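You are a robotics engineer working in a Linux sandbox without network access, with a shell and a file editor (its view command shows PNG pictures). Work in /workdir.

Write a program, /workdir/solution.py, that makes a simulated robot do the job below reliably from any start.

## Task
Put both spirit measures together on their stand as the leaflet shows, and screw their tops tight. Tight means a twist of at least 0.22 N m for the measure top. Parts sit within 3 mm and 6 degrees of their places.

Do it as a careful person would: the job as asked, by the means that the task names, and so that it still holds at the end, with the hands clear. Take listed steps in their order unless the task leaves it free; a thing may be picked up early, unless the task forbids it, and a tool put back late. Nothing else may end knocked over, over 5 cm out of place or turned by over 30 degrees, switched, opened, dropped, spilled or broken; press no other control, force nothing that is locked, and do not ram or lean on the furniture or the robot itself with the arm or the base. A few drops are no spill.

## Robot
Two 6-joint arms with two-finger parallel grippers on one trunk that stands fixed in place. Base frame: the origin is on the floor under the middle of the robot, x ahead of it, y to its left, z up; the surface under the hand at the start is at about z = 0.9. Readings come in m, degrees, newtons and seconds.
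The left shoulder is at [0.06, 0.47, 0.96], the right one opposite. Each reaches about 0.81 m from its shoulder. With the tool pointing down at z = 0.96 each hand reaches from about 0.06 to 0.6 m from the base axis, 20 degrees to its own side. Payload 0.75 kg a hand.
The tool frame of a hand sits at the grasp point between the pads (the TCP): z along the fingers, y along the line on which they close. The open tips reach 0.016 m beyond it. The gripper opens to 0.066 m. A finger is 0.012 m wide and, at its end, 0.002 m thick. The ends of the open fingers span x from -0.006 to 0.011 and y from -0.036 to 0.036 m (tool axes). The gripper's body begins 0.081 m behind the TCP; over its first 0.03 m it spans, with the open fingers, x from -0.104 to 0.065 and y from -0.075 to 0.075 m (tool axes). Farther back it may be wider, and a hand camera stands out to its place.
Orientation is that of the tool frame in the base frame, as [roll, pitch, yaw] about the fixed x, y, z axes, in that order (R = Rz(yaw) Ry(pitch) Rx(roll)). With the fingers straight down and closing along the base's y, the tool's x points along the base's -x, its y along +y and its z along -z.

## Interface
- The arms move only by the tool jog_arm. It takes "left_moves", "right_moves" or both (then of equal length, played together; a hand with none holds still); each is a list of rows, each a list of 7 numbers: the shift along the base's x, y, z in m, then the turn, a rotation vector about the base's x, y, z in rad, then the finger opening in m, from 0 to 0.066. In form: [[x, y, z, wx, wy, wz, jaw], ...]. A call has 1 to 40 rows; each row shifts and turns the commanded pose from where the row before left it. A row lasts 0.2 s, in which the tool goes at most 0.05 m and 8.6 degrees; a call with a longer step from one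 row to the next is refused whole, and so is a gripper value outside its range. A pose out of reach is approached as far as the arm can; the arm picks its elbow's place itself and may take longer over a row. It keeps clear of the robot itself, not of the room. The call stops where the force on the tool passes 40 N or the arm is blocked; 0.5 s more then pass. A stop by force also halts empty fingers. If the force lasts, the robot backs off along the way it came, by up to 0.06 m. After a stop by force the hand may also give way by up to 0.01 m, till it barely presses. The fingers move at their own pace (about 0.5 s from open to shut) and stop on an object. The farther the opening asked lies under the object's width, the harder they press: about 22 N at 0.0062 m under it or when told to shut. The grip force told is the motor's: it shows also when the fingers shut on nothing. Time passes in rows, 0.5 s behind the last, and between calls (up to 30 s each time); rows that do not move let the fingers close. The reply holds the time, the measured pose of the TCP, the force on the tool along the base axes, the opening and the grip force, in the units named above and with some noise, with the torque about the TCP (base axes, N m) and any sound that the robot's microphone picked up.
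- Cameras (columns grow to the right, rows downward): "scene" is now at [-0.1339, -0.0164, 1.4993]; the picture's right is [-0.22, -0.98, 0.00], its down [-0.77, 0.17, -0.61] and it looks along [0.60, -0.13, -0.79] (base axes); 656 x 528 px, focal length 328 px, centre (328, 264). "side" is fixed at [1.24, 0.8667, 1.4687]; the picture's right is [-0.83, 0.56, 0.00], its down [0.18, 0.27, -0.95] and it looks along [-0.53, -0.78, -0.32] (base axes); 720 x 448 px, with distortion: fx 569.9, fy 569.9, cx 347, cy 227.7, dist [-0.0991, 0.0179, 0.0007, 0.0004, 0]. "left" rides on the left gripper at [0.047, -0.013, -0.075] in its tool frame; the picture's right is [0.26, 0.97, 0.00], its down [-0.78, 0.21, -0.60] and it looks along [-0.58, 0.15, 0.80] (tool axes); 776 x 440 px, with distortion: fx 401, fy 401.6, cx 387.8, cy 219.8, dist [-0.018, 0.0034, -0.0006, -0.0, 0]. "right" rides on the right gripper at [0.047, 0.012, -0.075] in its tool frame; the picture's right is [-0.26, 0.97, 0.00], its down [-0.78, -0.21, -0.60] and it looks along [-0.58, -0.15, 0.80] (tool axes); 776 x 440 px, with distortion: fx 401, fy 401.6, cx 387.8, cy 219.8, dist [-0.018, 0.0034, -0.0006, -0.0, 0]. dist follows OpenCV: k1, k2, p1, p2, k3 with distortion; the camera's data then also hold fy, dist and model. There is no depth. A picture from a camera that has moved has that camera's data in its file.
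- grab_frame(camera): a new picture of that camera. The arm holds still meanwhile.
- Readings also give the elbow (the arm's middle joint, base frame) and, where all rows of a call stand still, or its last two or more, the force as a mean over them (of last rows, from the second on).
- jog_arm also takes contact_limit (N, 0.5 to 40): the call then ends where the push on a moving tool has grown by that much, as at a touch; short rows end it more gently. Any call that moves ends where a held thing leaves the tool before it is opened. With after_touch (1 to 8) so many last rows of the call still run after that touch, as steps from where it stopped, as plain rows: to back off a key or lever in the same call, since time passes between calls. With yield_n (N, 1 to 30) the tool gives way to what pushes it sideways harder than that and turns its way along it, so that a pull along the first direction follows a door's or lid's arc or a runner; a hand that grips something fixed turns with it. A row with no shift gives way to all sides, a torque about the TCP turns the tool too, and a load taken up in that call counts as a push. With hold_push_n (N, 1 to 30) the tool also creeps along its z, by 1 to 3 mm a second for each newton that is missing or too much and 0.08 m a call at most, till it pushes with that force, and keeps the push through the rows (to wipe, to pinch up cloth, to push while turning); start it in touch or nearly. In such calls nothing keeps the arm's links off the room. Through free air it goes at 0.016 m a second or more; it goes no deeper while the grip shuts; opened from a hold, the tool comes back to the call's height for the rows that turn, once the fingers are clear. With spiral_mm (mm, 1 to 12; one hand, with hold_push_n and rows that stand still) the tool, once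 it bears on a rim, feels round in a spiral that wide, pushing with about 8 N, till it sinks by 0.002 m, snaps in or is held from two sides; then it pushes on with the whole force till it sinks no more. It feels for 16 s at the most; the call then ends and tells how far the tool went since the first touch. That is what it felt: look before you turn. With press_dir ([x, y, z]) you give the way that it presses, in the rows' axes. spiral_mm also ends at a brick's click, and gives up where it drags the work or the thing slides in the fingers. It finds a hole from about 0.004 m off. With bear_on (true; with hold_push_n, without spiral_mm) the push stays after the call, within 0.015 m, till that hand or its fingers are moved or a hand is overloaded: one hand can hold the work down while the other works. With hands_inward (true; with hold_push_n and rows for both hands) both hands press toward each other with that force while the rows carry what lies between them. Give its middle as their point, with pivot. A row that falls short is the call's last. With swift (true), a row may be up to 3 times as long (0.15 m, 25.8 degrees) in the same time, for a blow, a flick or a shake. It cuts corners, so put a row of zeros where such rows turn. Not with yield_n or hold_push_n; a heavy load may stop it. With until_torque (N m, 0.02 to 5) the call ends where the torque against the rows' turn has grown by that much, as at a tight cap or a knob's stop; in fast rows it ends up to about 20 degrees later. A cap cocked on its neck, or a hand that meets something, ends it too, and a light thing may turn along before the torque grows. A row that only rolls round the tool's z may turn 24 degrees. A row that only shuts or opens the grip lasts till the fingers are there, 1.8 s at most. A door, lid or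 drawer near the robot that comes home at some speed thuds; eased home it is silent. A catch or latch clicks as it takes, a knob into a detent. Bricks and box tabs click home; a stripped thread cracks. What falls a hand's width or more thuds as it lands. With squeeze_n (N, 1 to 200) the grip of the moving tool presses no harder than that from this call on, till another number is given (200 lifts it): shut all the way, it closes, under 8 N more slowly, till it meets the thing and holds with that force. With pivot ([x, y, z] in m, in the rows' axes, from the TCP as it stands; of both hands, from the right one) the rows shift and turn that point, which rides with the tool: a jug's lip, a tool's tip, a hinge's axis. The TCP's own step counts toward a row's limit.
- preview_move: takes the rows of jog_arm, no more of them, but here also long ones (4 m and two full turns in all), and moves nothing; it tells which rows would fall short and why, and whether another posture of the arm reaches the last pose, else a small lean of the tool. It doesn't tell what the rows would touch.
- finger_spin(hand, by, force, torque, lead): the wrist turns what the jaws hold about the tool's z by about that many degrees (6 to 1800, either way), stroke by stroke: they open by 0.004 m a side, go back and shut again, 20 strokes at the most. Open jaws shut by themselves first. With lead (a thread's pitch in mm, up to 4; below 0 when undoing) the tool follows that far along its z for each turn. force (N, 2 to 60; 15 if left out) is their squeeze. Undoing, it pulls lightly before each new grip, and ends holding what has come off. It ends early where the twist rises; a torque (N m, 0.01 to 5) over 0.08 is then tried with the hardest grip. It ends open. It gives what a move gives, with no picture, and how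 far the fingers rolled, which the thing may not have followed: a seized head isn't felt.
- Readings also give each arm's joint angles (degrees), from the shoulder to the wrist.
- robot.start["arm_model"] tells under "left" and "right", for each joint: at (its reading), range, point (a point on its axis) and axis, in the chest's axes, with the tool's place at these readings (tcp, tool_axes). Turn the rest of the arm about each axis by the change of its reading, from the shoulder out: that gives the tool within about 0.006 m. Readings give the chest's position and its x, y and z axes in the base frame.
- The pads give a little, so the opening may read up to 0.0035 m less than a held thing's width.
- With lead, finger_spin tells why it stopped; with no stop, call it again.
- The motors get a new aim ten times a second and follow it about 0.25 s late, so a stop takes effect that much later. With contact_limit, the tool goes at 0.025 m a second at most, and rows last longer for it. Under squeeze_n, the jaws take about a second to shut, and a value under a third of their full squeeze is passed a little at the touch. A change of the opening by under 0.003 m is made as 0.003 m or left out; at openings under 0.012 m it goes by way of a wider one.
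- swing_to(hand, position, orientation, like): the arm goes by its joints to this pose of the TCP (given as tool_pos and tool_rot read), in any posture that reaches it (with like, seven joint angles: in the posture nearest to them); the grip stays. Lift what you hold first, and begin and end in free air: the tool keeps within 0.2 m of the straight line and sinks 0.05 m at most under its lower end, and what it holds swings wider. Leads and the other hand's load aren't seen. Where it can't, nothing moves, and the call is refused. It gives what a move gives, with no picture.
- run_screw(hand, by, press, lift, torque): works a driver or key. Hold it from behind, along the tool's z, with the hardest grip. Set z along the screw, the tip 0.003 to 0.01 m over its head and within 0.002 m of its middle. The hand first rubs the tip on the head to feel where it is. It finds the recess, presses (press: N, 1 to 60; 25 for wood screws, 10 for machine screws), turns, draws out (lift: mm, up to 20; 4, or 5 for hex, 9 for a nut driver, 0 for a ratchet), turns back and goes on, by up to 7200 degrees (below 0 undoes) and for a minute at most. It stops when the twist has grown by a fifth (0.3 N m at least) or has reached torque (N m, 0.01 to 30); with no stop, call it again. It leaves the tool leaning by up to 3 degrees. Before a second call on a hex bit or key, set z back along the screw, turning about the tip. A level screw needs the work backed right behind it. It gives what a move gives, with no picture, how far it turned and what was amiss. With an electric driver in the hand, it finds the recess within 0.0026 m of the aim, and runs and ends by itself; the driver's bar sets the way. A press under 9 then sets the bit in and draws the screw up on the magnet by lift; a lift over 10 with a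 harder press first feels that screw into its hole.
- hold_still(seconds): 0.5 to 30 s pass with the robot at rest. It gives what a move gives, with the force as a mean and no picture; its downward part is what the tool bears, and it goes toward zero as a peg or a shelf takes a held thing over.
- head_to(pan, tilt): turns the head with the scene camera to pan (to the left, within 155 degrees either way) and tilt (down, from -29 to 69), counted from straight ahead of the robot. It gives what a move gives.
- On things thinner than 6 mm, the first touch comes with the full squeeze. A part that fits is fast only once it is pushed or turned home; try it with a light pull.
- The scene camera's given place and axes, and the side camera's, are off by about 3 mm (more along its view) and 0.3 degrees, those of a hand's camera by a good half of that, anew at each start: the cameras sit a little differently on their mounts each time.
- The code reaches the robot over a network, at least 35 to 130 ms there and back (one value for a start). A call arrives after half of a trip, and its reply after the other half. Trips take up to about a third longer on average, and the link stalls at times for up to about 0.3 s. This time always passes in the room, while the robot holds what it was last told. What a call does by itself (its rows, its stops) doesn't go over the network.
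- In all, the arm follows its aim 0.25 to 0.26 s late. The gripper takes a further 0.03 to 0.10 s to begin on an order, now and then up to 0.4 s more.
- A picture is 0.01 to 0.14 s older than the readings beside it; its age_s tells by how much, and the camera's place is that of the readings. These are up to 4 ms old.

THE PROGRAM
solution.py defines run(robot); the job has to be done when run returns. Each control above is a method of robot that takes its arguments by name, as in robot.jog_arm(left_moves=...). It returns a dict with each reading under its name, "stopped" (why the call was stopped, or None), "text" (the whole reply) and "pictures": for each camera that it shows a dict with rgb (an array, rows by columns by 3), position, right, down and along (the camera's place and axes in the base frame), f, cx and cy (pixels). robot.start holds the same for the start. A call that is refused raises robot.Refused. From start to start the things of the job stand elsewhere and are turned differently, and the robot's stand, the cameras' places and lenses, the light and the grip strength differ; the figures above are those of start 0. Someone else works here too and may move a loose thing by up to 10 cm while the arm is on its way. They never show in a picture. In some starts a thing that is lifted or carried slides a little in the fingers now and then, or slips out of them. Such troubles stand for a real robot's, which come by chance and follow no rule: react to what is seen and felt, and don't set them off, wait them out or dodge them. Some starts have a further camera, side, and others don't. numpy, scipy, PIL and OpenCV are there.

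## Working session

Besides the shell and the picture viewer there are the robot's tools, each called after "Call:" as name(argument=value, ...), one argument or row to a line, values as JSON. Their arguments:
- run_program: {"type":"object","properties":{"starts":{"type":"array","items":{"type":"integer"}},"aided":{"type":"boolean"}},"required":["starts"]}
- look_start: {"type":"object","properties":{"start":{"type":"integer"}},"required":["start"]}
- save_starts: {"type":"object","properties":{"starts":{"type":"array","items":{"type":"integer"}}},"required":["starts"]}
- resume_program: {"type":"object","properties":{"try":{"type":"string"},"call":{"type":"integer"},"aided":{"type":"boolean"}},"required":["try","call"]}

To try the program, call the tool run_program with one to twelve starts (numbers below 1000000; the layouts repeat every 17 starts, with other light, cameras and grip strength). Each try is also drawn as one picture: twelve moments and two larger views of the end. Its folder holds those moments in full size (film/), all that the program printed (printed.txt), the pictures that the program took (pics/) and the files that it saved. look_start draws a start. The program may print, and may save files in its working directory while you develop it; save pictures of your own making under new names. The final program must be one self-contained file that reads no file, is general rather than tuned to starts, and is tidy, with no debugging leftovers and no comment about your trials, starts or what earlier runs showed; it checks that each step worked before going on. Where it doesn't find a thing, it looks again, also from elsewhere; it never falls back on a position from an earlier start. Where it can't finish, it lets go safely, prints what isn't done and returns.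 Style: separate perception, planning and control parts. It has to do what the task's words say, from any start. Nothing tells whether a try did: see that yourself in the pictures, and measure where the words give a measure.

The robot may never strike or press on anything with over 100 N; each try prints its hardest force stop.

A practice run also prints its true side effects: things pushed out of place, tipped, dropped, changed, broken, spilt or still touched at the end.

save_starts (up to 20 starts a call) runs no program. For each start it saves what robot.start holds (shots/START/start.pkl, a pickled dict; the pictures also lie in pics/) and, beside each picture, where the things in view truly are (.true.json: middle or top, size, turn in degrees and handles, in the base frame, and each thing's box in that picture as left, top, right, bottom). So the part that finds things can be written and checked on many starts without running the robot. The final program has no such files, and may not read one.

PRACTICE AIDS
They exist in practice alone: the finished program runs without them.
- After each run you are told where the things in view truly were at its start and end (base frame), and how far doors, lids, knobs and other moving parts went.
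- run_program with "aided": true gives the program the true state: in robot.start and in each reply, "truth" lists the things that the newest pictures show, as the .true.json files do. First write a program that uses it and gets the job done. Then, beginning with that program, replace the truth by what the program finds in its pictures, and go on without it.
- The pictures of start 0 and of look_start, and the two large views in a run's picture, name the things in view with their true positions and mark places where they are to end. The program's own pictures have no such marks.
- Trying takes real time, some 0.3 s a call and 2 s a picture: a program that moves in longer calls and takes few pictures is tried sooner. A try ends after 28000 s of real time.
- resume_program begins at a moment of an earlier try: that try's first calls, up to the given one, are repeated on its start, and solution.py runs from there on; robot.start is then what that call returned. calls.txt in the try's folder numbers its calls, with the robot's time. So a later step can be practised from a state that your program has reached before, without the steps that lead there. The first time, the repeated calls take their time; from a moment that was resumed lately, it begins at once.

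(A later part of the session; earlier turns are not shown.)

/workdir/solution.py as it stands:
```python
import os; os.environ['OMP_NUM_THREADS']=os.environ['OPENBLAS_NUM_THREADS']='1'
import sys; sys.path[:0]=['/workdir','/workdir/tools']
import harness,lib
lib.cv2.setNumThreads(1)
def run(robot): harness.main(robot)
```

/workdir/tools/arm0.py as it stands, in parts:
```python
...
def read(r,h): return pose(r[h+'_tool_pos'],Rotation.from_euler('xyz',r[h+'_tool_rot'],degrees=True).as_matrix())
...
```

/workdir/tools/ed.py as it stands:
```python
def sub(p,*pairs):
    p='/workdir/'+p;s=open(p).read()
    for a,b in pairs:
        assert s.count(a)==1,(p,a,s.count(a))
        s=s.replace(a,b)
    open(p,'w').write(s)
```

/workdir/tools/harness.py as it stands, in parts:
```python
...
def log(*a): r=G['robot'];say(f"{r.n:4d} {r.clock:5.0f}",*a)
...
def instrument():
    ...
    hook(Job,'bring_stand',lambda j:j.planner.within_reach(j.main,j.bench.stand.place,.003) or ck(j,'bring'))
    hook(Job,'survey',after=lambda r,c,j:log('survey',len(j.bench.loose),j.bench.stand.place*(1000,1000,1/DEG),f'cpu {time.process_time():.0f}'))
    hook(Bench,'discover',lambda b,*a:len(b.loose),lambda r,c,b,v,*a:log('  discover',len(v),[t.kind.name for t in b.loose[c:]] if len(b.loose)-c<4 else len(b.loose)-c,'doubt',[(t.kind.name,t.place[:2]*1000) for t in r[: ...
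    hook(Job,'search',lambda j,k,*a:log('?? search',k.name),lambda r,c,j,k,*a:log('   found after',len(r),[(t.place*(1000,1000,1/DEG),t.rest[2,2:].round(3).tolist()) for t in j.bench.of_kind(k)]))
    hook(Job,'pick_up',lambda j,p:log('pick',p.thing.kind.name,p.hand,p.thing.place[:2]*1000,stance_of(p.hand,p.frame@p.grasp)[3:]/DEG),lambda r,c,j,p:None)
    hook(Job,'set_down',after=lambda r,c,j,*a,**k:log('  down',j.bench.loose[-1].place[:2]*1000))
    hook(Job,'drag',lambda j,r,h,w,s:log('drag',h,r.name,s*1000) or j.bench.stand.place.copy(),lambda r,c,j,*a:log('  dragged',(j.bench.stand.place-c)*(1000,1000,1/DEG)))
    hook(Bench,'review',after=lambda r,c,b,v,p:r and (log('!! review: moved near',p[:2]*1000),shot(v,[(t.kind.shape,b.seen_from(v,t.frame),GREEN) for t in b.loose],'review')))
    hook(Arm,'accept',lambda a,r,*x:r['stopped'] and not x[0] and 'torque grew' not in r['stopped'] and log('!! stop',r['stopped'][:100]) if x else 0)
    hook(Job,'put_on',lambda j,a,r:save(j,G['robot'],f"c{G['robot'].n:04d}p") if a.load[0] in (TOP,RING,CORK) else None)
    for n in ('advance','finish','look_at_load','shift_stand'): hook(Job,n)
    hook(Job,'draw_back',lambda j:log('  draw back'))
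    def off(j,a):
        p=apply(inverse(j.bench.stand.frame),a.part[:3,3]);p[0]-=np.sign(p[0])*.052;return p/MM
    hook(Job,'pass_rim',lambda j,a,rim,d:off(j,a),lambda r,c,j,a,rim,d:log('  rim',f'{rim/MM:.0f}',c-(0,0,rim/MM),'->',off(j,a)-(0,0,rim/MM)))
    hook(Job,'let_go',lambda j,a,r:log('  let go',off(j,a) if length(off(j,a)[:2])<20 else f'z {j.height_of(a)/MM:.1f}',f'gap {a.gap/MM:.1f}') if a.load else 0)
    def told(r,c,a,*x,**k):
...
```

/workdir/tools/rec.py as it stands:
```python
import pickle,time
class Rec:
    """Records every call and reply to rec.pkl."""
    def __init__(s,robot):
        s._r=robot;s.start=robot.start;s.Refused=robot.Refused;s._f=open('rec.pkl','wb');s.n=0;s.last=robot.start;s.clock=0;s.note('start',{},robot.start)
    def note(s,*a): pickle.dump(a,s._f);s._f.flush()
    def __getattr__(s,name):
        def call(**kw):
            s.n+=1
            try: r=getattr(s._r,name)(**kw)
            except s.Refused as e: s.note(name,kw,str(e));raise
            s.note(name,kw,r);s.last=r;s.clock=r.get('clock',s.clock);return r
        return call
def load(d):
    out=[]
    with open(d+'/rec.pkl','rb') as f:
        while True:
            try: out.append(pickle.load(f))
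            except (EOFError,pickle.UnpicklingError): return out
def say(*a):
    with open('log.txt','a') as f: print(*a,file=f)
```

Call:
run_program(
  starts=[144,145,146,147,148,149,150,151,152,153,154,155],
  aided=true,
)

```text
start 144: the program ran to its end; ended at 0 s after 0 calls; force stops 0; side effects: none; picture: runs/033_start144/film.png
truly, at the start (base frame, m): measure stand middle [0.421, -0.024, 0.976], turned 93.0 degrees; push bar middle [0.309, 0.153, 0.906], turned -86.0 degrees; spring middle [0.34, 0.081, 0.909], turned 93.0 degrees; valve body middle [0.433, -0.282, 0.913], turned 5.0 degrees; seal ring middle [0.45, -0.46, 0.915], turned -104.0 degrees; plunger middle [0.418, 0.171, 0.91], turned 26.0 degrees; short chamber middle [0.312, 0.296, 0.921], turned 152.0 degrees; cork collar middle [0.456, -0.358, 0.91], turned 167.0 degrees; push bar middle [0.33, -0.011, 0.906], turned 125.0 degrees; spring middle [0.362, 0.151, 0.909], turned 37.0 degrees; valve body middle [0.282, -0.591, 0.913], turned -17.0 degrees; seal ring middle [0.432, -0.533, 0.915], turned -104.0 degrees; plunger middle [0.398, -0.175, 0.91], turned 51.0 degrees; tall chamber middle [0.471, -0.61, 0.934], turned 5.0 degrees; cork collar middle [0.346, -0.176, 0.91], turned 177.0 degrees; measure top middle [0.305, -0.288, 0.918], turned 70.0 degrees
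truly, at the end (base frame, m): measure stand middle [0.421, -0.024, 0.976], turned 93.0 degrees; push bar middle [0.309, 0.153, 0.906], turned -86.0 degrees; spring middle [0.34, 0.081, 0.909], turned 93.0 degrees; valve body middle [0.433, -0.282, 0.913], turned 5.0 degrees; seal ring middle [0.45, -0.46, 0.915], turned -104.0 degrees; plunger middle [0.418, 0.171, 0.91], turned 26.0 degrees; short chamber middle [0.312, 0.296, 0.921], turned 152.0 degrees; cork collar middle [0.456, -0.358, 0.91], turned 167.0 degrees; push bar middle [0.33, -0.011, 0.906], turned 125.0 degrees; spring middle [0.362, 0.151, 0.909], turned 37.0 degrees; valve body middle [0.282, -0.591, 0.913], turned -17.0 degrees; seal ring middle [0.432, -0.533, 0.915], turned -104.0 degrees; plunger middle [0.398, -0.175, 0.91], turned 51.0 degrees; tall chamber middle [0.471, -0.61, 0.934], turned 5.0 degrees; cork collar middle [0.346, -0.176, 0.91], turned 177.0 degrees; measure top middle [0.305, -0.288, 0.918], turned 70.0 degrees
CRASH

start 145: the program ran to its end; ended at 0 s after 0 calls; force stops 0; side effects: none; picture: runs/033_start145/film.png
truly, at the start (base frame, m): measure stand middle [0.383, 0.025, 0.976], turned -97.0 degrees; push bar middle [0.287, 0.024, 0.906], turned -69.0 degrees; spring middle [0.389, 0.223, 0.909], turned 119.0 degrees; valve body middle [0.361, -0.375, 0.913], turned -96.0 degrees; seal ring middle [0.451, -0.419, 0.915], turned -85.0 degrees; plunger middle [0.405, 0.366, 0.91], turned -78.0 degrees; short chamber middle [0.33, 0.203, 0.921], turned -126.0 degrees; cork collar middle [0.442, -0.604, 0.91], turned -88.0 degrees; push bar middle [0.439, -0.156, 0.906], turned 85.0 degrees; spring middle [0.395, 0.308,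 0.909], turned -84.0 degrees; valve body middle [0.282, -0.417, 0.913], turned -1.0 degrees; seal ring middle [0.458, -0.494, 0.915], turned -85.0 degrees; plunger middle [0.455, -0.009, 0.91], turned 179.0 degrees; tall chamber middle [0.314, -0.142, 0.934], turned 142.0 degrees; cork collar middle [0.392, -0.17, 0.91], turned -90.0 degrees; measure top middle [0.313, -0.215, 0.918], turned 74.0 degrees
truly, at the end (base frame, m): measure stand middle [0.383, 0.025, 0.976], turned -97.0 degrees; push bar middle [0.287, 0.024, 0.906], turned -69.0 degrees; spring middle [0.389, 0.223, 0.909], turned 119.0 degrees; valve body middle [0.361, -0.375, 0.913], turned -96.0 degrees; seal ring middle [0.451, -0.419, 0.915], turned -85.0 degrees; plunger middle [0.405, 0.366, 0.91], turned -78.0 degrees; short chamber middle [0.33, 0.203, 0.921], turned -126.0 degrees; cork collar middle [0.442, -0.604, 0.91], turned -88.0 degrees; push bar middle [0.439, -0.156, 0.906], turned 85.0 degrees; spring middle [0.395, 0.308, 0.909], turned -84.0 degrees; valve body middle [0.282, -0.417, 0.913], turned -1.0 degrees; seal ring middle [0.458, -0.494, 0.915], turned -85.0 degrees; plunger middle [0.455, -0.009, 0.91], turned 179.0 degrees; tall chamber middle [0.314, -0.142, 0.934], turned 142.0 degrees; cork collar middle [0.392, -0.17, 0.91], turned -90.0 degrees; measure top middle [0.313, -0.215, 0.918], turned 74.0 degrees
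CRASH

start 146: the program ran to its end; ended at 0 s after 0 calls; force stops 0; side effects: none; picture: runs/033_start146/film.png
truly, at the start (base frame, m): measure stand middle [0.355, 0.031, 0.976], turned -77.0 degrees; push bar middle [0.482, 0.294, 0.906], turned -99.0 degrees; spring middle [0.264, 0.234, 0.909], turned -69.0 degrees; valve body middle [0.423, -0.299, 0.913], turned 5.0 degrees; seal ring middle [0.459, -0.436, 0.915], turned -112.0 degrees; plunger middle [0.27, 0.003, 0.91], turned 173.0 degrees; short chamber middle [0.442, 0.19, 0.921], turned -86.0 degrees; cork collar middle [0.417, -0.133, 0.91], turned 179.0 degrees; push bar middle [0.453, -0.218, 0.906], turned -120.0 degrees; spring middle [0.441, 0.087, 0.909], turned -126.0 degrees; valve body middle [0.368, -0.201, 0.913], turned 142.0 degrees; seal ring middle [0.431, -0.506, 0.915], turned -112.0 degrees; plunger middle [0.447, 0.004, 0.91], turned -166.0 degrees; tall chamber middle [0.432, -0.361, 0.934], turned -100.0 degrees; cork collar middle [0.29, -0.277, 0.91], turned 74.0 degrees; measure top middle [0.323, -0.44, 0.918], turned -114.0 degrees
truly, at the end (base frame, m): measure stand middle [0.355, 0.031, 0.976], turned -77.0 degrees; push bar middle [0.482, 0.294, 0.906], turned -99.0 degrees; spring middle [0.264, 0.234, 0.909], turned -69.0 degrees; valve body middle [0.423, -0.299, 0.913], turned 5.0 degrees; seal ring middle [0.459, -0.436, 0.915], turned -112.0 degrees; plunger middle [0.27, 0.003, 0.91], turned 173.0 degrees; short chamber middle [0.442, 0.19, 0.921], turned -86.0 degrees; cork collar middle [0.417, -0.133, 0.91], turned 179.0 degrees; push bar middle [0.453, -0.218, 0.906], turned -120.0 degrees; spring middle [0.441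, 0.087, 0.909], turned -126.0 degrees; valve body middle [0.368, -0.201, 0.913], turned 142.0 degrees; seal ring middle [0.431, -0.506, 0.915], turned -112.0 degrees; plunger middle [0.447, 0.004, 0.91], turned -166.0 degrees; tall chamber middle [0.432, -0.361, 0.934], turned -100.0 degrees; cork collar middle [0.29, -0.277, 0.91], turned 74.0 degrees; measure top middle [0.323, -0.44, 0.918], turned -114.0 degrees
CRASH

start 147: the program ran to its end; ended at 0 s after 0 calls; force stops 0; side effects: none; picture: runs/033_start147/film.png
truly, at the start (base frame, m): measure stand middle [0.458, -0.013, 0.976], turned -90.0 degrees; push bar middle [0.312, -0.203, 0.906], turned -72.0 degrees; spring middle [0.362, 0.177, 0.909], turned -21.0 degrees; valve body middle [0.39, -0.296, 0.913], turned 150.0 degrees; seal ring middle [0.516, -0.458, 0.915], turned -107.0 degrees; plunger middle [0.32, 0.025, 0.91], turned -49.0 degrees; short chamber middle [0.418, 0.168, 0.921], turned 91.0 degrees; cork collar middle [0.344, -0.386, 0.91], turned -113.0 degrees; push bar middle [0.304, -0.061, 0.906], turned -127.0 degrees; spring middle [0.368, -0.114, 0.909], turned 135.0 degrees; valve body middle [0.418, -0.594, 0.913], turned -130.0 degrees; seal ring middle [0.495, -0.529, 0.915], turned -107.0 degrees; plunger middle [0.405, 0.283, 0.91], turned -117.0 degrees; tall chamber middle [0.473, -0.358, 0.934], turned -1.0 degrees; cork collar middle [0.55, -0.595, 0.91], turned 110.0 degrees; measure top middle [0.467, -0.202, 0.918], turned -151.0 degrees
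truly, at the end (base frame, m): measure stand middle [0.458, -0.013, 0.976], turned -90.0 degrees; push bar middle [0.312, -0.203, 0.906], turned -72.0 degrees; spring middle [0.362, 0.177, 0.909], turned -21.0 degrees; valve body middle [0.39, -0.296, 0.913], turned 150.0 degrees; seal ring middle [0.516, -0.458, 0.915], turned -107.0 degrees; plunger middle [0.32, 0.025, 0.91], turned -49.0 degrees; short chamber middle [0.418, 0.168, 0.921], turned 91.0 degrees; cork collar middle [0.344, -0.386, 0.91], turned -113.0 degrees; push bar middle [0.304, -0.061, 0.906], turned -127.0 degrees; spring middle [0.368, -0.114, 0.909], turned 135.0 degrees; valve body middle [0.418, -0.594, 0.913], turned -130.0 degrees; seal ring middle [0.495, -0.529, 0.915], turned -107.0 degrees; plunger middle [0.405, 0.283, 0.91], turned -117.0 degrees; tall chamber middle [0.473, -0.358, 0.934], turned -1.0 degrees; cork collar middle [0.55, -0.595, 0.91], turned 110.0 degrees; measure top middle [0.467, -0.202, 0.918], turned -151.0 degrees
CRASH

start 148: the program ran to its end; ended at 0 s after 0 calls; force stops 0; side effects: none; picture: runs/033_start148/film.png
truly, at the start (base frame, m): measure stand middle [0.415, 0.073, 0.976], turned -92.0 degrees; push bar middle [0.265, 0.103, 0.906], turned -99.0 degrees; spring middle [0.346, 0.193, 0.909], turned -82.0 degrees; valve body middle [0.297, -0.326, 0.913], turned -64.0 degrees; seal ring middle [0.469, -0.362, 0.915], turned -71.0 degrees; plunger middle [0.319, 0.107, 0.91], turned -125.0 degrees; short chamber middle [0.397, 0.394, 0.921], turned 114.0 degrees; cork collar middle [0.319, -0.15, 0.91], turned -45.0 degrees; push bar middle [0.45, -0.223, 0.906], turned 124.0 degrees; spring middle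 [0.523, 0.306, 0.909], turned 29.0 degrees; valve body middle [0.383, -0.35, 0.913], turned -29.0 degrees; seal ring middle [0.493, -0.433, 0.915], turned -71.0 degrees; plunger middle [0.418, 0.208, 0.91], turned 22.0 degrees; tall chamber middle [0.397, -0.086, 0.934], turned -61.0 degrees; cork collar middle [0.323, -0.481, 0.91], turned 119.0 degrees; measure top middle [0.301, -0.039, 0.918], turned 172.0 degrees
truly, at the end (base frame, m): measure stand middle [0.415, 0.073, 0.976], turned -92.0 degrees; push bar middle [0.265, 0.103, 0.906], turned -99.0 degrees; spring middle [0.346, 0.193, 0.909], turned -82.0 degrees; valve body middle [0.297, -0.326, 0.913], turned -64.0 degrees; seal ring middle [0.469, -0.362, 0.915], turned -71.0 degrees; plunger middle [0.319, 0.107, 0.91], turned -125.0 degrees; short chamber middle [0.397, 0.394, 0.921], turned 114.0 degrees; cork collar middle [0.319, -0.15, 0.91], turned -45.0 degrees; push bar middle [0.45, -0.223, 0.906], turned 124.0 degrees; spring middle [0.523, 0.306, 0.909], turned 29.0 degrees; valve body middle [0.383, -0.35, 0.913], turned -29.0 degrees; seal ring middle [0.493, -0.433, 0.915], turned -71.0 degrees; plunger middle [0.418, 0.208, 0.91], turned 22.0 degrees; tall chamber middle [0.397, -0.086, 0.934], turned -61.0 degrees; cork collar middle [0.323, -0.481, 0.91], turned 119.0 degrees; measure top middle [0.301, -0.039, 0.918], turned 172.0 degrees
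CRASH

start 149: the program ran to its end; ended at 0 s after 0 calls; force stops 0; side effects: none; picture: runs/033_start149/film.png
truly, at the start (base frame, m): measure stand middle [0.41, 0.093, 0.976], turned -88.0 degrees; push bar middle [0.267, 0.081, 0.906], turned -77.0 degrees; spring middle [0.27, 0.244, 0.909], turned -117.0 degrees; valve body middle [0.375, -0.044, 0.913], turned 88.0 degrees; seal ring middle [0.446, -0.381, 0.915], turned -100.0 degrees; plunger middle [0.342, 0.235, 0.91], turned 43.0 degrees; short chamber middle [0.28, -0.03, 0.921], turned 61.0 degrees; cork collar middle [0.329, -0.441, 0.91], turned -92.0 degrees; push bar middle [0.426, -0.231, 0.906], turned 19.0 degrees; spring middle [0.451, 0.246, 0.909], turned -80.0 degrees; valve body middle [0.449, -0.563, 0.913], turned 34.0 degrees; seal ring middle [0.432, -0.455, 0.915], turned -100.0 degrees; plunger middle [0.336, 0.158, 0.91], turned -8.0 degrees; tall chamber middle [0.416, -0.125, 0.934], turned 34.0 degrees; cork collar middle [0.506, -0.411, 0.91], turned -167.0 degrees; measure top middle [0.332, -0.348, 0.918], turned 35.0 degrees
truly, at the end (base frame, m): measure stand middle [0.41, 0.093, 0.976], turned -88.0 degrees; push bar middle [0.267, 0.081, 0.906], turned -77.0 degrees; spring middle [0.27, 0.244, 0.909], turned -117.0 degrees; valve body middle [0.375, -0.044, 0.913], turned 88.0 degrees; seal ring middle [0.446, -0.381, 0.915], turned -100.0 degrees; plunger middle [0.342, 0.235, 0.91], turned 43.0 degrees; short chamber middle [0.28, -0.03, 0.921], turned 61.0 degrees; cork collar middle [0.329, -0.441, 0.91], turned -92.0 degrees; push bar middle [0.426, -0.231, 0.906], turned 19.0 degrees; spring middle [0.451, 0.246,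 0.909], turned -80.0 degrees; valve body middle [0.449, -0.563, 0.913], turned 34.0 degrees; seal ring middle [0.432, -0.455, 0.915], turned -100.0 degrees; plunger middle [0.336, 0.158, 0.91], turned -8.0 degrees; tall chamber middle [0.416, -0.125, 0.934], turned 34.0 degrees; cork collar middle [0.506, -0.411, 0.91], turned -167.0 degrees; measure top middle [0.332, -0.348, 0.918], turned 35.0 degrees
CRASH

start 150: the program ran to its end; ended at 0 s after 0 calls; force stops 0; side effects: none; picture: runs/033_start150/film.png
truly, at the start (base frame, m): measure stand middle [0.399, 0.004, 0.976], turned -91.0 degrees; push bar middle [0.321, -0.201, 0.906], turned -127.0 degrees; spring middle [0.378, 0.166, 0.909], turned -145.0 degrees; valve body middle [0.427, -0.17, 0.913], turned 131.0 degrees; seal ring middle [0.42, -0.46, 0.915], turned -77.0 degrees; plunger middle [0.306, 0.27, 0.91], turned -141.0 degrees; short chamber middle [0.382, 0.235, 0.921], turned -170.0 degrees; cork collar middle [0.388, -0.623, 0.91], turned 71.0 degrees; push bar middle [0.297, 0.055, 0.906], turned -30.0 degrees; spring middle [0.281, 0.176, 0.909], turned -139.0 degrees; valve body middle [0.323, -0.346, 0.913], turned -8.0 degrees; seal ring middle [0.437, -0.533, 0.915], turned -77.0 degrees; plunger middle [0.423, 0.161, 0.91], turned 4.0 degrees; tall chamber middle [0.343, -0.48, 0.934], turned 161.0 degrees; cork collar middle [0.267, -0.493, 0.91], turned 9.0 degrees; measure top middle [0.408, -0.269, 0.918], turned 139.0 degrees
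truly, at the end (base frame, m): measure stand middle [0.399, 0.004, 0.976], turned -91.0 degrees; push bar middle [0.321, -0.201, 0.906], turned -127.0 degrees; spring middle [0.378, 0.166, 0.909], turned -145.0 degrees; valve body middle [0.427, -0.17, 0.913], turned 131.0 degrees; seal ring middle [0.42, -0.46, 0.915], turned -77.0 degrees; plunger middle [0.306, 0.27, 0.91], turned -141.0 degrees; short chamber middle [0.382, 0.235, 0.921], turned -170.0 degrees; cork collar middle [0.388, -0.623, 0.91], turned 71.0 degrees; push bar middle [0.297, 0.055, 0.906], turned -30.0 degrees; spring middle [0.281, 0.176, 0.909], turned -139.0 degrees; valve body middle [0.323, -0.346, 0.913], turned -8.0 degrees; seal ring middle [0.437, -0.533, 0.915], turned -77.0 degrees; plunger middle [0.423, 0.161, 0.91], turned 4.0 degrees; tall chamber middle [0.343, -0.48, 0.934], turned 161.0 degrees; cork collar middle [0.267, -0.493, 0.91], turned 9.0 degrees; measure top middle [0.408, -0.269, 0.918], turned 139.0 degrees
CRASH

start 151: the program ran to its end; ended at 0 s after 0 calls; force stops 0; side effects: none; picture: runs/033_start151/film.png
truly, at the start (base frame, m): measure stand middle [0.452, 0.132, 0.976], turned 77.0 degrees; push bar middle [0.365, -0.101, 0.906], turned -131.0 degrees; spring middle [0.494, 0.351, 0.909], turned -4.0 degrees; valve body middle [0.43, -0.188, 0.913], turned -94.0 degrees; seal ring middle [0.513, -0.371, 0.915], turned -106.0 degrees; plunger middle [0.308, 0.25, 0.91], turned 88.0 degrees; short chamber middle [0.41, 0.279, 0.921], turned -151.0 degrees; cork collar middle [0.339, -0.226, 0.91], turned -21.0 degrees; push bar middle [0.329, 0.158, 0.906], turned 106.0 degrees; spring middle [0.528, 0.303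, 0.909], turned 42.0 degrees; valve body middle [0.44, -0.09, 0.913], turned 178.0 degrees; seal ring middle [0.493, -0.443, 0.915], turned -106.0 degrees; plunger middle [0.429, -0.033, 0.91], turned 93.0 degrees; tall chamber middle [0.507, -0.187, 0.934], turned 125.0 degrees; cork collar middle [0.458, -0.305, 0.91], turned 115.0 degrees; measure top middle [0.35, -0.3, 0.918], turned -178.0 degrees
truly, at the end (base frame, m): measure stand middle [0.452, 0.132, 0.976], turned 77.0 degrees; push bar middle [0.365, -0.101, 0.906], turned -131.0 degrees; spring middle [0.494, 0.351, 0.909], turned -4.0 degrees; valve body middle [0.43, -0.188, 0.913], turned -94.0 degrees; seal ring middle [0.513, -0.371, 0.915], turned -106.0 degrees; plunger middle [0.308, 0.25, 0.91], turned 88.0 degrees; short chamber middle [0.41, 0.279, 0.921], turned -151.0 degrees; cork collar middle [0.339, -0.226, 0.91], turned -21.0 degrees; push bar middle [0.329, 0.158, 0.906], turned 106.0 degrees; spring middle [0.528, 0.303, 0.909], turned 42.0 degrees; valve body middle [0.44, -0.09, 0.913], turned 178.0 degrees; seal ring middle [0.493, -0.443, 0.915], turned -106.0 degrees; plunger middle [0.429, -0.033, 0.91], turned 93.0 degrees; tall chamber middle [0.507, -0.187, 0.934], turned 125.0 degrees; cork collar middle [0.458, -0.305, 0.91], turned 115.0 degrees; measure top middle [0.35, -0.3, 0.918], turned -178.0 degrees
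CRASH

start 152: the program ran to its end; ended at 0 s after 0 calls; force stops 0; side effects: none; picture: runs/033_start152/film.png
truly, at the start (base frame, m): measure stand middle [0.378, -0.004, 0.976], turned -95.0 degrees; push bar middle [0.39, 0.159, 0.906], turned -150.0 degrees; spring middle [0.301, -0.091, 0.909], turned -141.0 degrees; valve body middle [0.468, -0.177, 0.913], turned -174.0 degrees; seal ring middle [0.408, -0.371, 0.915], turned -81.0 degrees; plunger middle [0.354, 0.221, 0.91], turned -151.0 degrees; short chamber middle [0.349, 0.358, 0.921], turned -116.0 degrees; cork collar middle [0.386, -0.571, 0.91], turned -113.0 degrees; push bar middle [0.377, -0.253, 0.906], turned 145.0 degrees; spring middle [0.3, 0.044, 0.909], turned -107.0 degrees; valve body middle [0.304, -0.462, 0.913], turned -67.0 degrees; seal ring middle [0.419, -0.446, 0.915], turned -81.0 degrees; plunger middle [0.34, 0.281, 0.91], turned -170.0 degrees; tall chamber middle [0.359, -0.182, 0.934], turned 87.0 degrees; cork collar middle [0.283, -0.227, 0.91], turned -107.0 degrees; measure top middle [0.289, -0.547, 0.918], turned -135.0 degrees
truly, at the end (base frame, m): measure stand middle [0.378, -0.004, 0.976], turned -95.0 degrees; push bar middle [0.39, 0.159, 0.906], turned -150.0 degrees; spring middle [0.301, -0.091, 0.909], turned -141.0 degrees; valve body middle [0.468, -0.177, 0.913], turned -174.0 degrees; seal ring middle [0.408, -0.371, 0.915], turned -81.0 degrees; plunger middle [0.354, 0.221, 0.91], turned -151.0 degrees; short chamber middle [0.349, 0.358, 0.921], turned -116.0 degrees; cork collar middle [0.386, -0.571, 0.91], turned -113.0 degrees; push bar middle [0.377, -0.253, 0.906], turned 145.0 degrees; spring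 middle [0.3, 0.044, 0.909], turned -107.0 degrees; valve body middle [0.304, -0.462, 0.913], turned -67.0 degrees; seal ring middle [0.419, -0.446, 0.915], turned -81.0 degrees; plunger middle [0.34, 0.281, 0.91], turned -170.0 degrees; tall chamber middle [0.359, -0.182, 0.934], turned 87.0 degrees; cork collar middle [0.283, -0.227, 0.91], turned -107.0 degrees; measure top middle [0.289, -0.547, 0.918], turned -135.0 degrees
CRASH

start 153: the program ran to its end; ended at 0 s after 0 calls; force stops 0; side effects: none; picture: runs/033_start153/film.png
truly, at the start (base frame, m): measure stand middle [0.395, -0.03, 0.976], turned -90.0 degrees; push bar middle [0.273, -0.088, 0.906], turned 91.0 degrees; spring middle [0.292, 0.034, 0.909], turned -45.0 degrees; valve body middle [0.406, -0.275, 0.913], turned 10.0 degrees; seal ring middle [0.446, -0.445, 0.915], turned -83.0 degrees; plunger middle [0.331, -0.056, 0.91], turned -19.0 degrees; short chamber middle [0.373, 0.24, 0.921], turned -84.0 degrees; cork collar middle [0.421, -0.34, 0.91], turned 56.0 degrees; push bar middle [0.295, 0.147, 0.906], turned 103.0 degrees; spring middle [0.458, -0.049, 0.909], turned 164.0 degrees; valve body middle [0.3, -0.445, 0.913], turned 28.0 degrees; seal ring middle [0.455, -0.52, 0.915], turned -83.0 degrees; plunger middle [0.375, 0.136, 0.91], turned 156.0 degrees; tall chamber middle [0.318, -0.314, 0.934], turned -174.0 degrees; cork collar middle [0.373, -0.537, 0.91], turned 13.0 degrees; measure top middle [0.321, -0.196, 0.918], turned 18.0 degrees
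truly, at the end (base frame, m): measure stand middle [0.395, -0.03, 0.976], turned -90.0 degrees; push bar middle [0.273, -0.088, 0.906], turned 91.0 degrees; spring middle [0.292, 0.034, 0.909], turned -45.0 degrees; valve body middle [0.406, -0.275, 0.913], turned 10.0 degrees; seal ring middle [0.446, -0.445, 0.915], turned -83.0 degrees; plunger middle [0.331, -0.056, 0.91], turned -19.0 degrees; short chamber middle [0.373, 0.24, 0.921], turned -84.0 degrees; cork collar middle [0.421, -0.34, 0.91], turned 56.0 degrees; push bar middle [0.295, 0.147, 0.906], turned 103.0 degrees; spring middle [0.458, -0.049, 0.909], turned 164.0 degrees; valve body middle [0.3, -0.445, 0.913], turned 28.0 degrees; seal ring middle [0.455, -0.52, 0.915], turned -83.0 degrees; plunger middle [0.375, 0.136, 0.91], turned 156.0 degrees; tall chamber middle [0.318, -0.314, 0.934], turned -174.0 degrees; cork collar middle [0.373, -0.537, 0.91], turned 13.0 degrees; measure top middle [0.321, -0.196, 0.918], turned 18.0 degrees
CRASH

start 154: the program ran to its end; ended at 0 s after 0 calls; force stops 0; side effects: none; picture: runs/033_start154/film.png
truly, at the start (base frame, m): measure stand middle [0.408, 0.075, 0.976], turned -93.0 degrees; push bar middle [0.471, -0.092, 0.906], turned 142.0 degrees; spring middle [0.324, 0.171, 0.909], turned 9.0 degrees; valve body middle [0.511, -0.578, 0.913], turned 144.0 degrees; seal ring middle [0.516, -0.387, 0.915], turned -88.0 degrees; plunger middle [0.5, 0.266, 0.91], turned 158.0 degrees; short chamber middle [0.493, 0.209, 0.921], turned -34.0 degrees; cork collar middle [0.386, -0.159, 0.91], turned 99.0 degrees; push bar middle [0.311, 0.064, 0.906], turned -72.0 degrees; spring middle [0.347, 0.317, 0.909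], turned 36.0 degrees; valve body middle [0.336, -0.431, 0.913], turned -58.0 degrees; seal ring middle [0.519, -0.462, 0.915], turned -88.0 degrees; plunger middle [0.423, 0.347, 0.91], turned 165.0 degrees; tall chamber middle [0.415, -0.325, 0.934], turned -42.0 degrees; cork collar middle [0.383, -0.233, 0.91], turned 25.0 degrees; measure top middle [0.333, -0.351, 0.918], turned -49.0 degrees
truly, at the end (base frame, m): measure stand middle [0.408, 0.075, 0.976], turned -93.0 degrees; push bar middle [0.471, -0.092, 0.906], turned 142.0 degrees; spring middle [0.324, 0.171, 0.909], turned 9.0 degrees; valve body middle [0.511, -0.578, 0.913], turned 144.0 degrees; seal ring middle [0.516, -0.387, 0.915], turned -88.0 degrees; plunger middle [0.5, 0.266, 0.91], turned 158.0 degrees; short chamber middle [0.493, 0.209, 0.921], turned -34.0 degrees; cork collar middle [0.386, -0.159, 0.91], turned 99.0 degrees; push bar middle [0.311, 0.064, 0.906], turned -72.0 degrees; spring middle [0.347, 0.317, 0.909], turned 36.0 degrees; valve body middle [0.336, -0.431, 0.913], turned -58.0 degrees; seal ring middle [0.519, -0.462, 0.915], turned -88.0 degrees; plunger middle [0.423, 0.347, 0.91], turned 165.0 degrees; tall chamber middle [0.415, -0.325, 0.934], turned -42.0 degrees; cork collar middle [0.383, -0.233, 0.91], turned 25.0 degrees; measure top middle [0.333, -0.351, 0.918], turned -49.0 degrees
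CRASH

start 155: the program ran to its end; ended at 0 s after 0 calls; force stops 0; side effects: none; picture: runs/033_start155/film.png
truly, at the start (base frame, m): measure stand middle [0.395, -0.045, 0.976], turned -91.0 degrees; push bar middle [0.283, 0.136, 0.906], turned -87.0 degrees; spring middle [0.272, 0.224, 0.909], turned -25.0 degrees; valve body middle [0.289, -0.119, 0.913], turned 124.0 degrees; seal ring middle [0.392, -0.407, 0.915], turned -98.0 degrees; plunger middle [0.415, 0.317, 0.91], turned 98.0 degrees; short chamber middle [0.364, 0.113, 0.921], turned 38.0 degrees; cork collar middle [0.476, -0.492, 0.91], turned 11.0 degrees; push bar middle [0.346, 0.231, 0.906], turned 144.0 degrees; spring middle [0.31, 0.038, 0.909], turned -104.0 degrees; valve body middle [0.333, -0.215, 0.913], turned 150.0 degrees; seal ring middle [0.381, -0.482, 0.915], turned -98.0 degrees; plunger middle [0.415, 0.402, 0.91], turned 81.0 degrees; tall chamber middle [0.451, -0.306, 0.934], turned -97.0 degrees; cork collar middle [0.275, -0.239, 0.91], turned 97.0 degrees; measure top middle [0.297, -0.344, 0.918], turned 135.0 degrees
truly, at the end (base frame, m): measure stand middle [0.395, -0.045, 0.976], turned -91.0 degrees; push bar middle [0.283, 0.136, 0.906], turned -87.0 degrees; spring middle [0.272, 0.224, 0.909], turned -25.0 degrees; valve body middle [0.289, -0.119, 0.913], turned 124.0 degrees; seal ring middle [0.392, -0.407, 0.915], turned -98.0 degrees; plunger middle [0.415, 0.317, 0.91], turned 98.0 degrees; short chamber middle [0.364, 0.113, 0.921], turned 38.0 degrees; cork collar middle [0.476, -0.492, 0.91], turned 11.0 degrees; push bar middle [0.346, 0.231, 0.906], turned 144.0 degrees; spring middle [0.31, 0.038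, 0.909], turned -104.0 degrees; valve body middle [0.333, -0.215, 0.913], turned 150.0 degrees; seal ring middle [0.381, -0.482, 0.915], turned -98.0 degrees; plunger middle [0.415, 0.402, 0.91], turned 81.0 degrees; tall chamber middle [0.451, -0.306, 0.934], turned -97.0 degrees; cork collar middle [0.275, -0.239, 0.91], turned 97.0 degrees; measure top middle [0.297, -0.344, 0.918], turned 135.0 degrees
CRASH
```

```bash
cd /workdir; tail -12 runs/033_start144/log.txt
```

```text
  File "/workdir/lib.py", line 1750, in __init__
    self.arms = {hand: Arm(robot, self.rig, hand) for hand in HANDS}
                       ~~~^^^^^^^^^^^^^^^^^^^^^^^
  File "/workdir/lib.py", line 1619, in __init__
    self.accept(robot.start, restart=True)
    ~~~~~~~~~~~^^^^^^^^^^^^^^^^^^^^^^^^^^^
  File "/workdir/tools/harness.py", line 35, in g
    c=before(*a,**k) if before else None
      ~~~~~~^^^^^^^^
TypeError: instrument.<locals>.<lambda>() got an unexpected keyword argument 'restart'

   0     0 end cpu 0
```

```bash
cd /workdir; grep -n "hook(Arm,'accept'" tools/harness.py; python - <<'EOF'
import sys; sys.path[:0]=['/workdir/tools']
from ed import sub
sub('tools/harness.py',("lambda a,r,*x:r['stopped'] and not x[0] and 'torque grew' not in r['stopped'] and log('!! stop',r['stopped'][:100]) if x else 0)","lambda a,r,restart=False:r.get('stopped') and not restart and 'torque grew' not in r['stopped'] and log('!! stop',r['stopped'][:100]))"))
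EOF
cat > tools/smoke.py <<'EOF'
"""Replays the start and first replies of an old try to the current solution.py, to catch crashes at start-up."""
import sys,os,pickle; sys.path[:0]=['/workdir','/workdir/tools']
from rec import load
R=load('/workdir/runs/030_start136')[:34]
os.makedirs('/tmp/smoke',exist_ok=True);os.chdir('/tmp/smoke');open('log.txt','w')
class Done(BaseException): pass
class Bot:
    class Refused(Exception): pass
    start=R[0][2];i=0
    def __getattr__(s,n):
        def f(**k):
            while True:
                s.i+=1
                if s.i>=len(R): raise Done
                if R[s.i][0]==n: return R[s.i][2]
        return f
import solution
try: solution.run(Bot())
except Done: print('start-up fine')
print(open('log.txt').read()[-600:])
EOF
python tools/smoke.py; python -c "
import pickle;print(list(pickle.load(open('runs/030_start136/rec.pkl','rb'))[2].keys()))"; rm -rf runs/033_*
```

```text
63:    hook(Arm,'accept',lambda a,r,*x:r['stopped'] and not x[0] and 'torque grew' not in r['stopped'] and log('!! stop',r['stopped'][:100]) if x else 0)
start-up fine
  29    65   discover 12 15 doubt [('valve body', array([ 410.6, -275.5]))]
  29    65   discover 12 ['valve body'] doubt []
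  29    65 survey 16 [397.2 -31.1 269.8] cpu 54
  29    65 == push bar 25 ml
  29    65 pick push bar left [297.5 146.7] [12.5 30. ]
  32   102   see 1.00 (0.24) (0.26) [2.4 0.1 0.4] 

['stopped', 'text', 'clock', 'left_tool_pos', 'left_tool_rot', 'left_wrist_force', 'left_torque', 'left_finger_gap', 'left_grasp_force', 'left_joint angles', 'left_elbow', 'right_tool_pos', 'right_tool_rot', 'right_wrist_force', 'right_torque', 'right_finger_gap', 'right_grasp_force', 'right_joint angles', 'right_elbow', 'chest position', 'chest axes', 'head pan, tilt', 'truth', 'pictures', 'arm_model']
```

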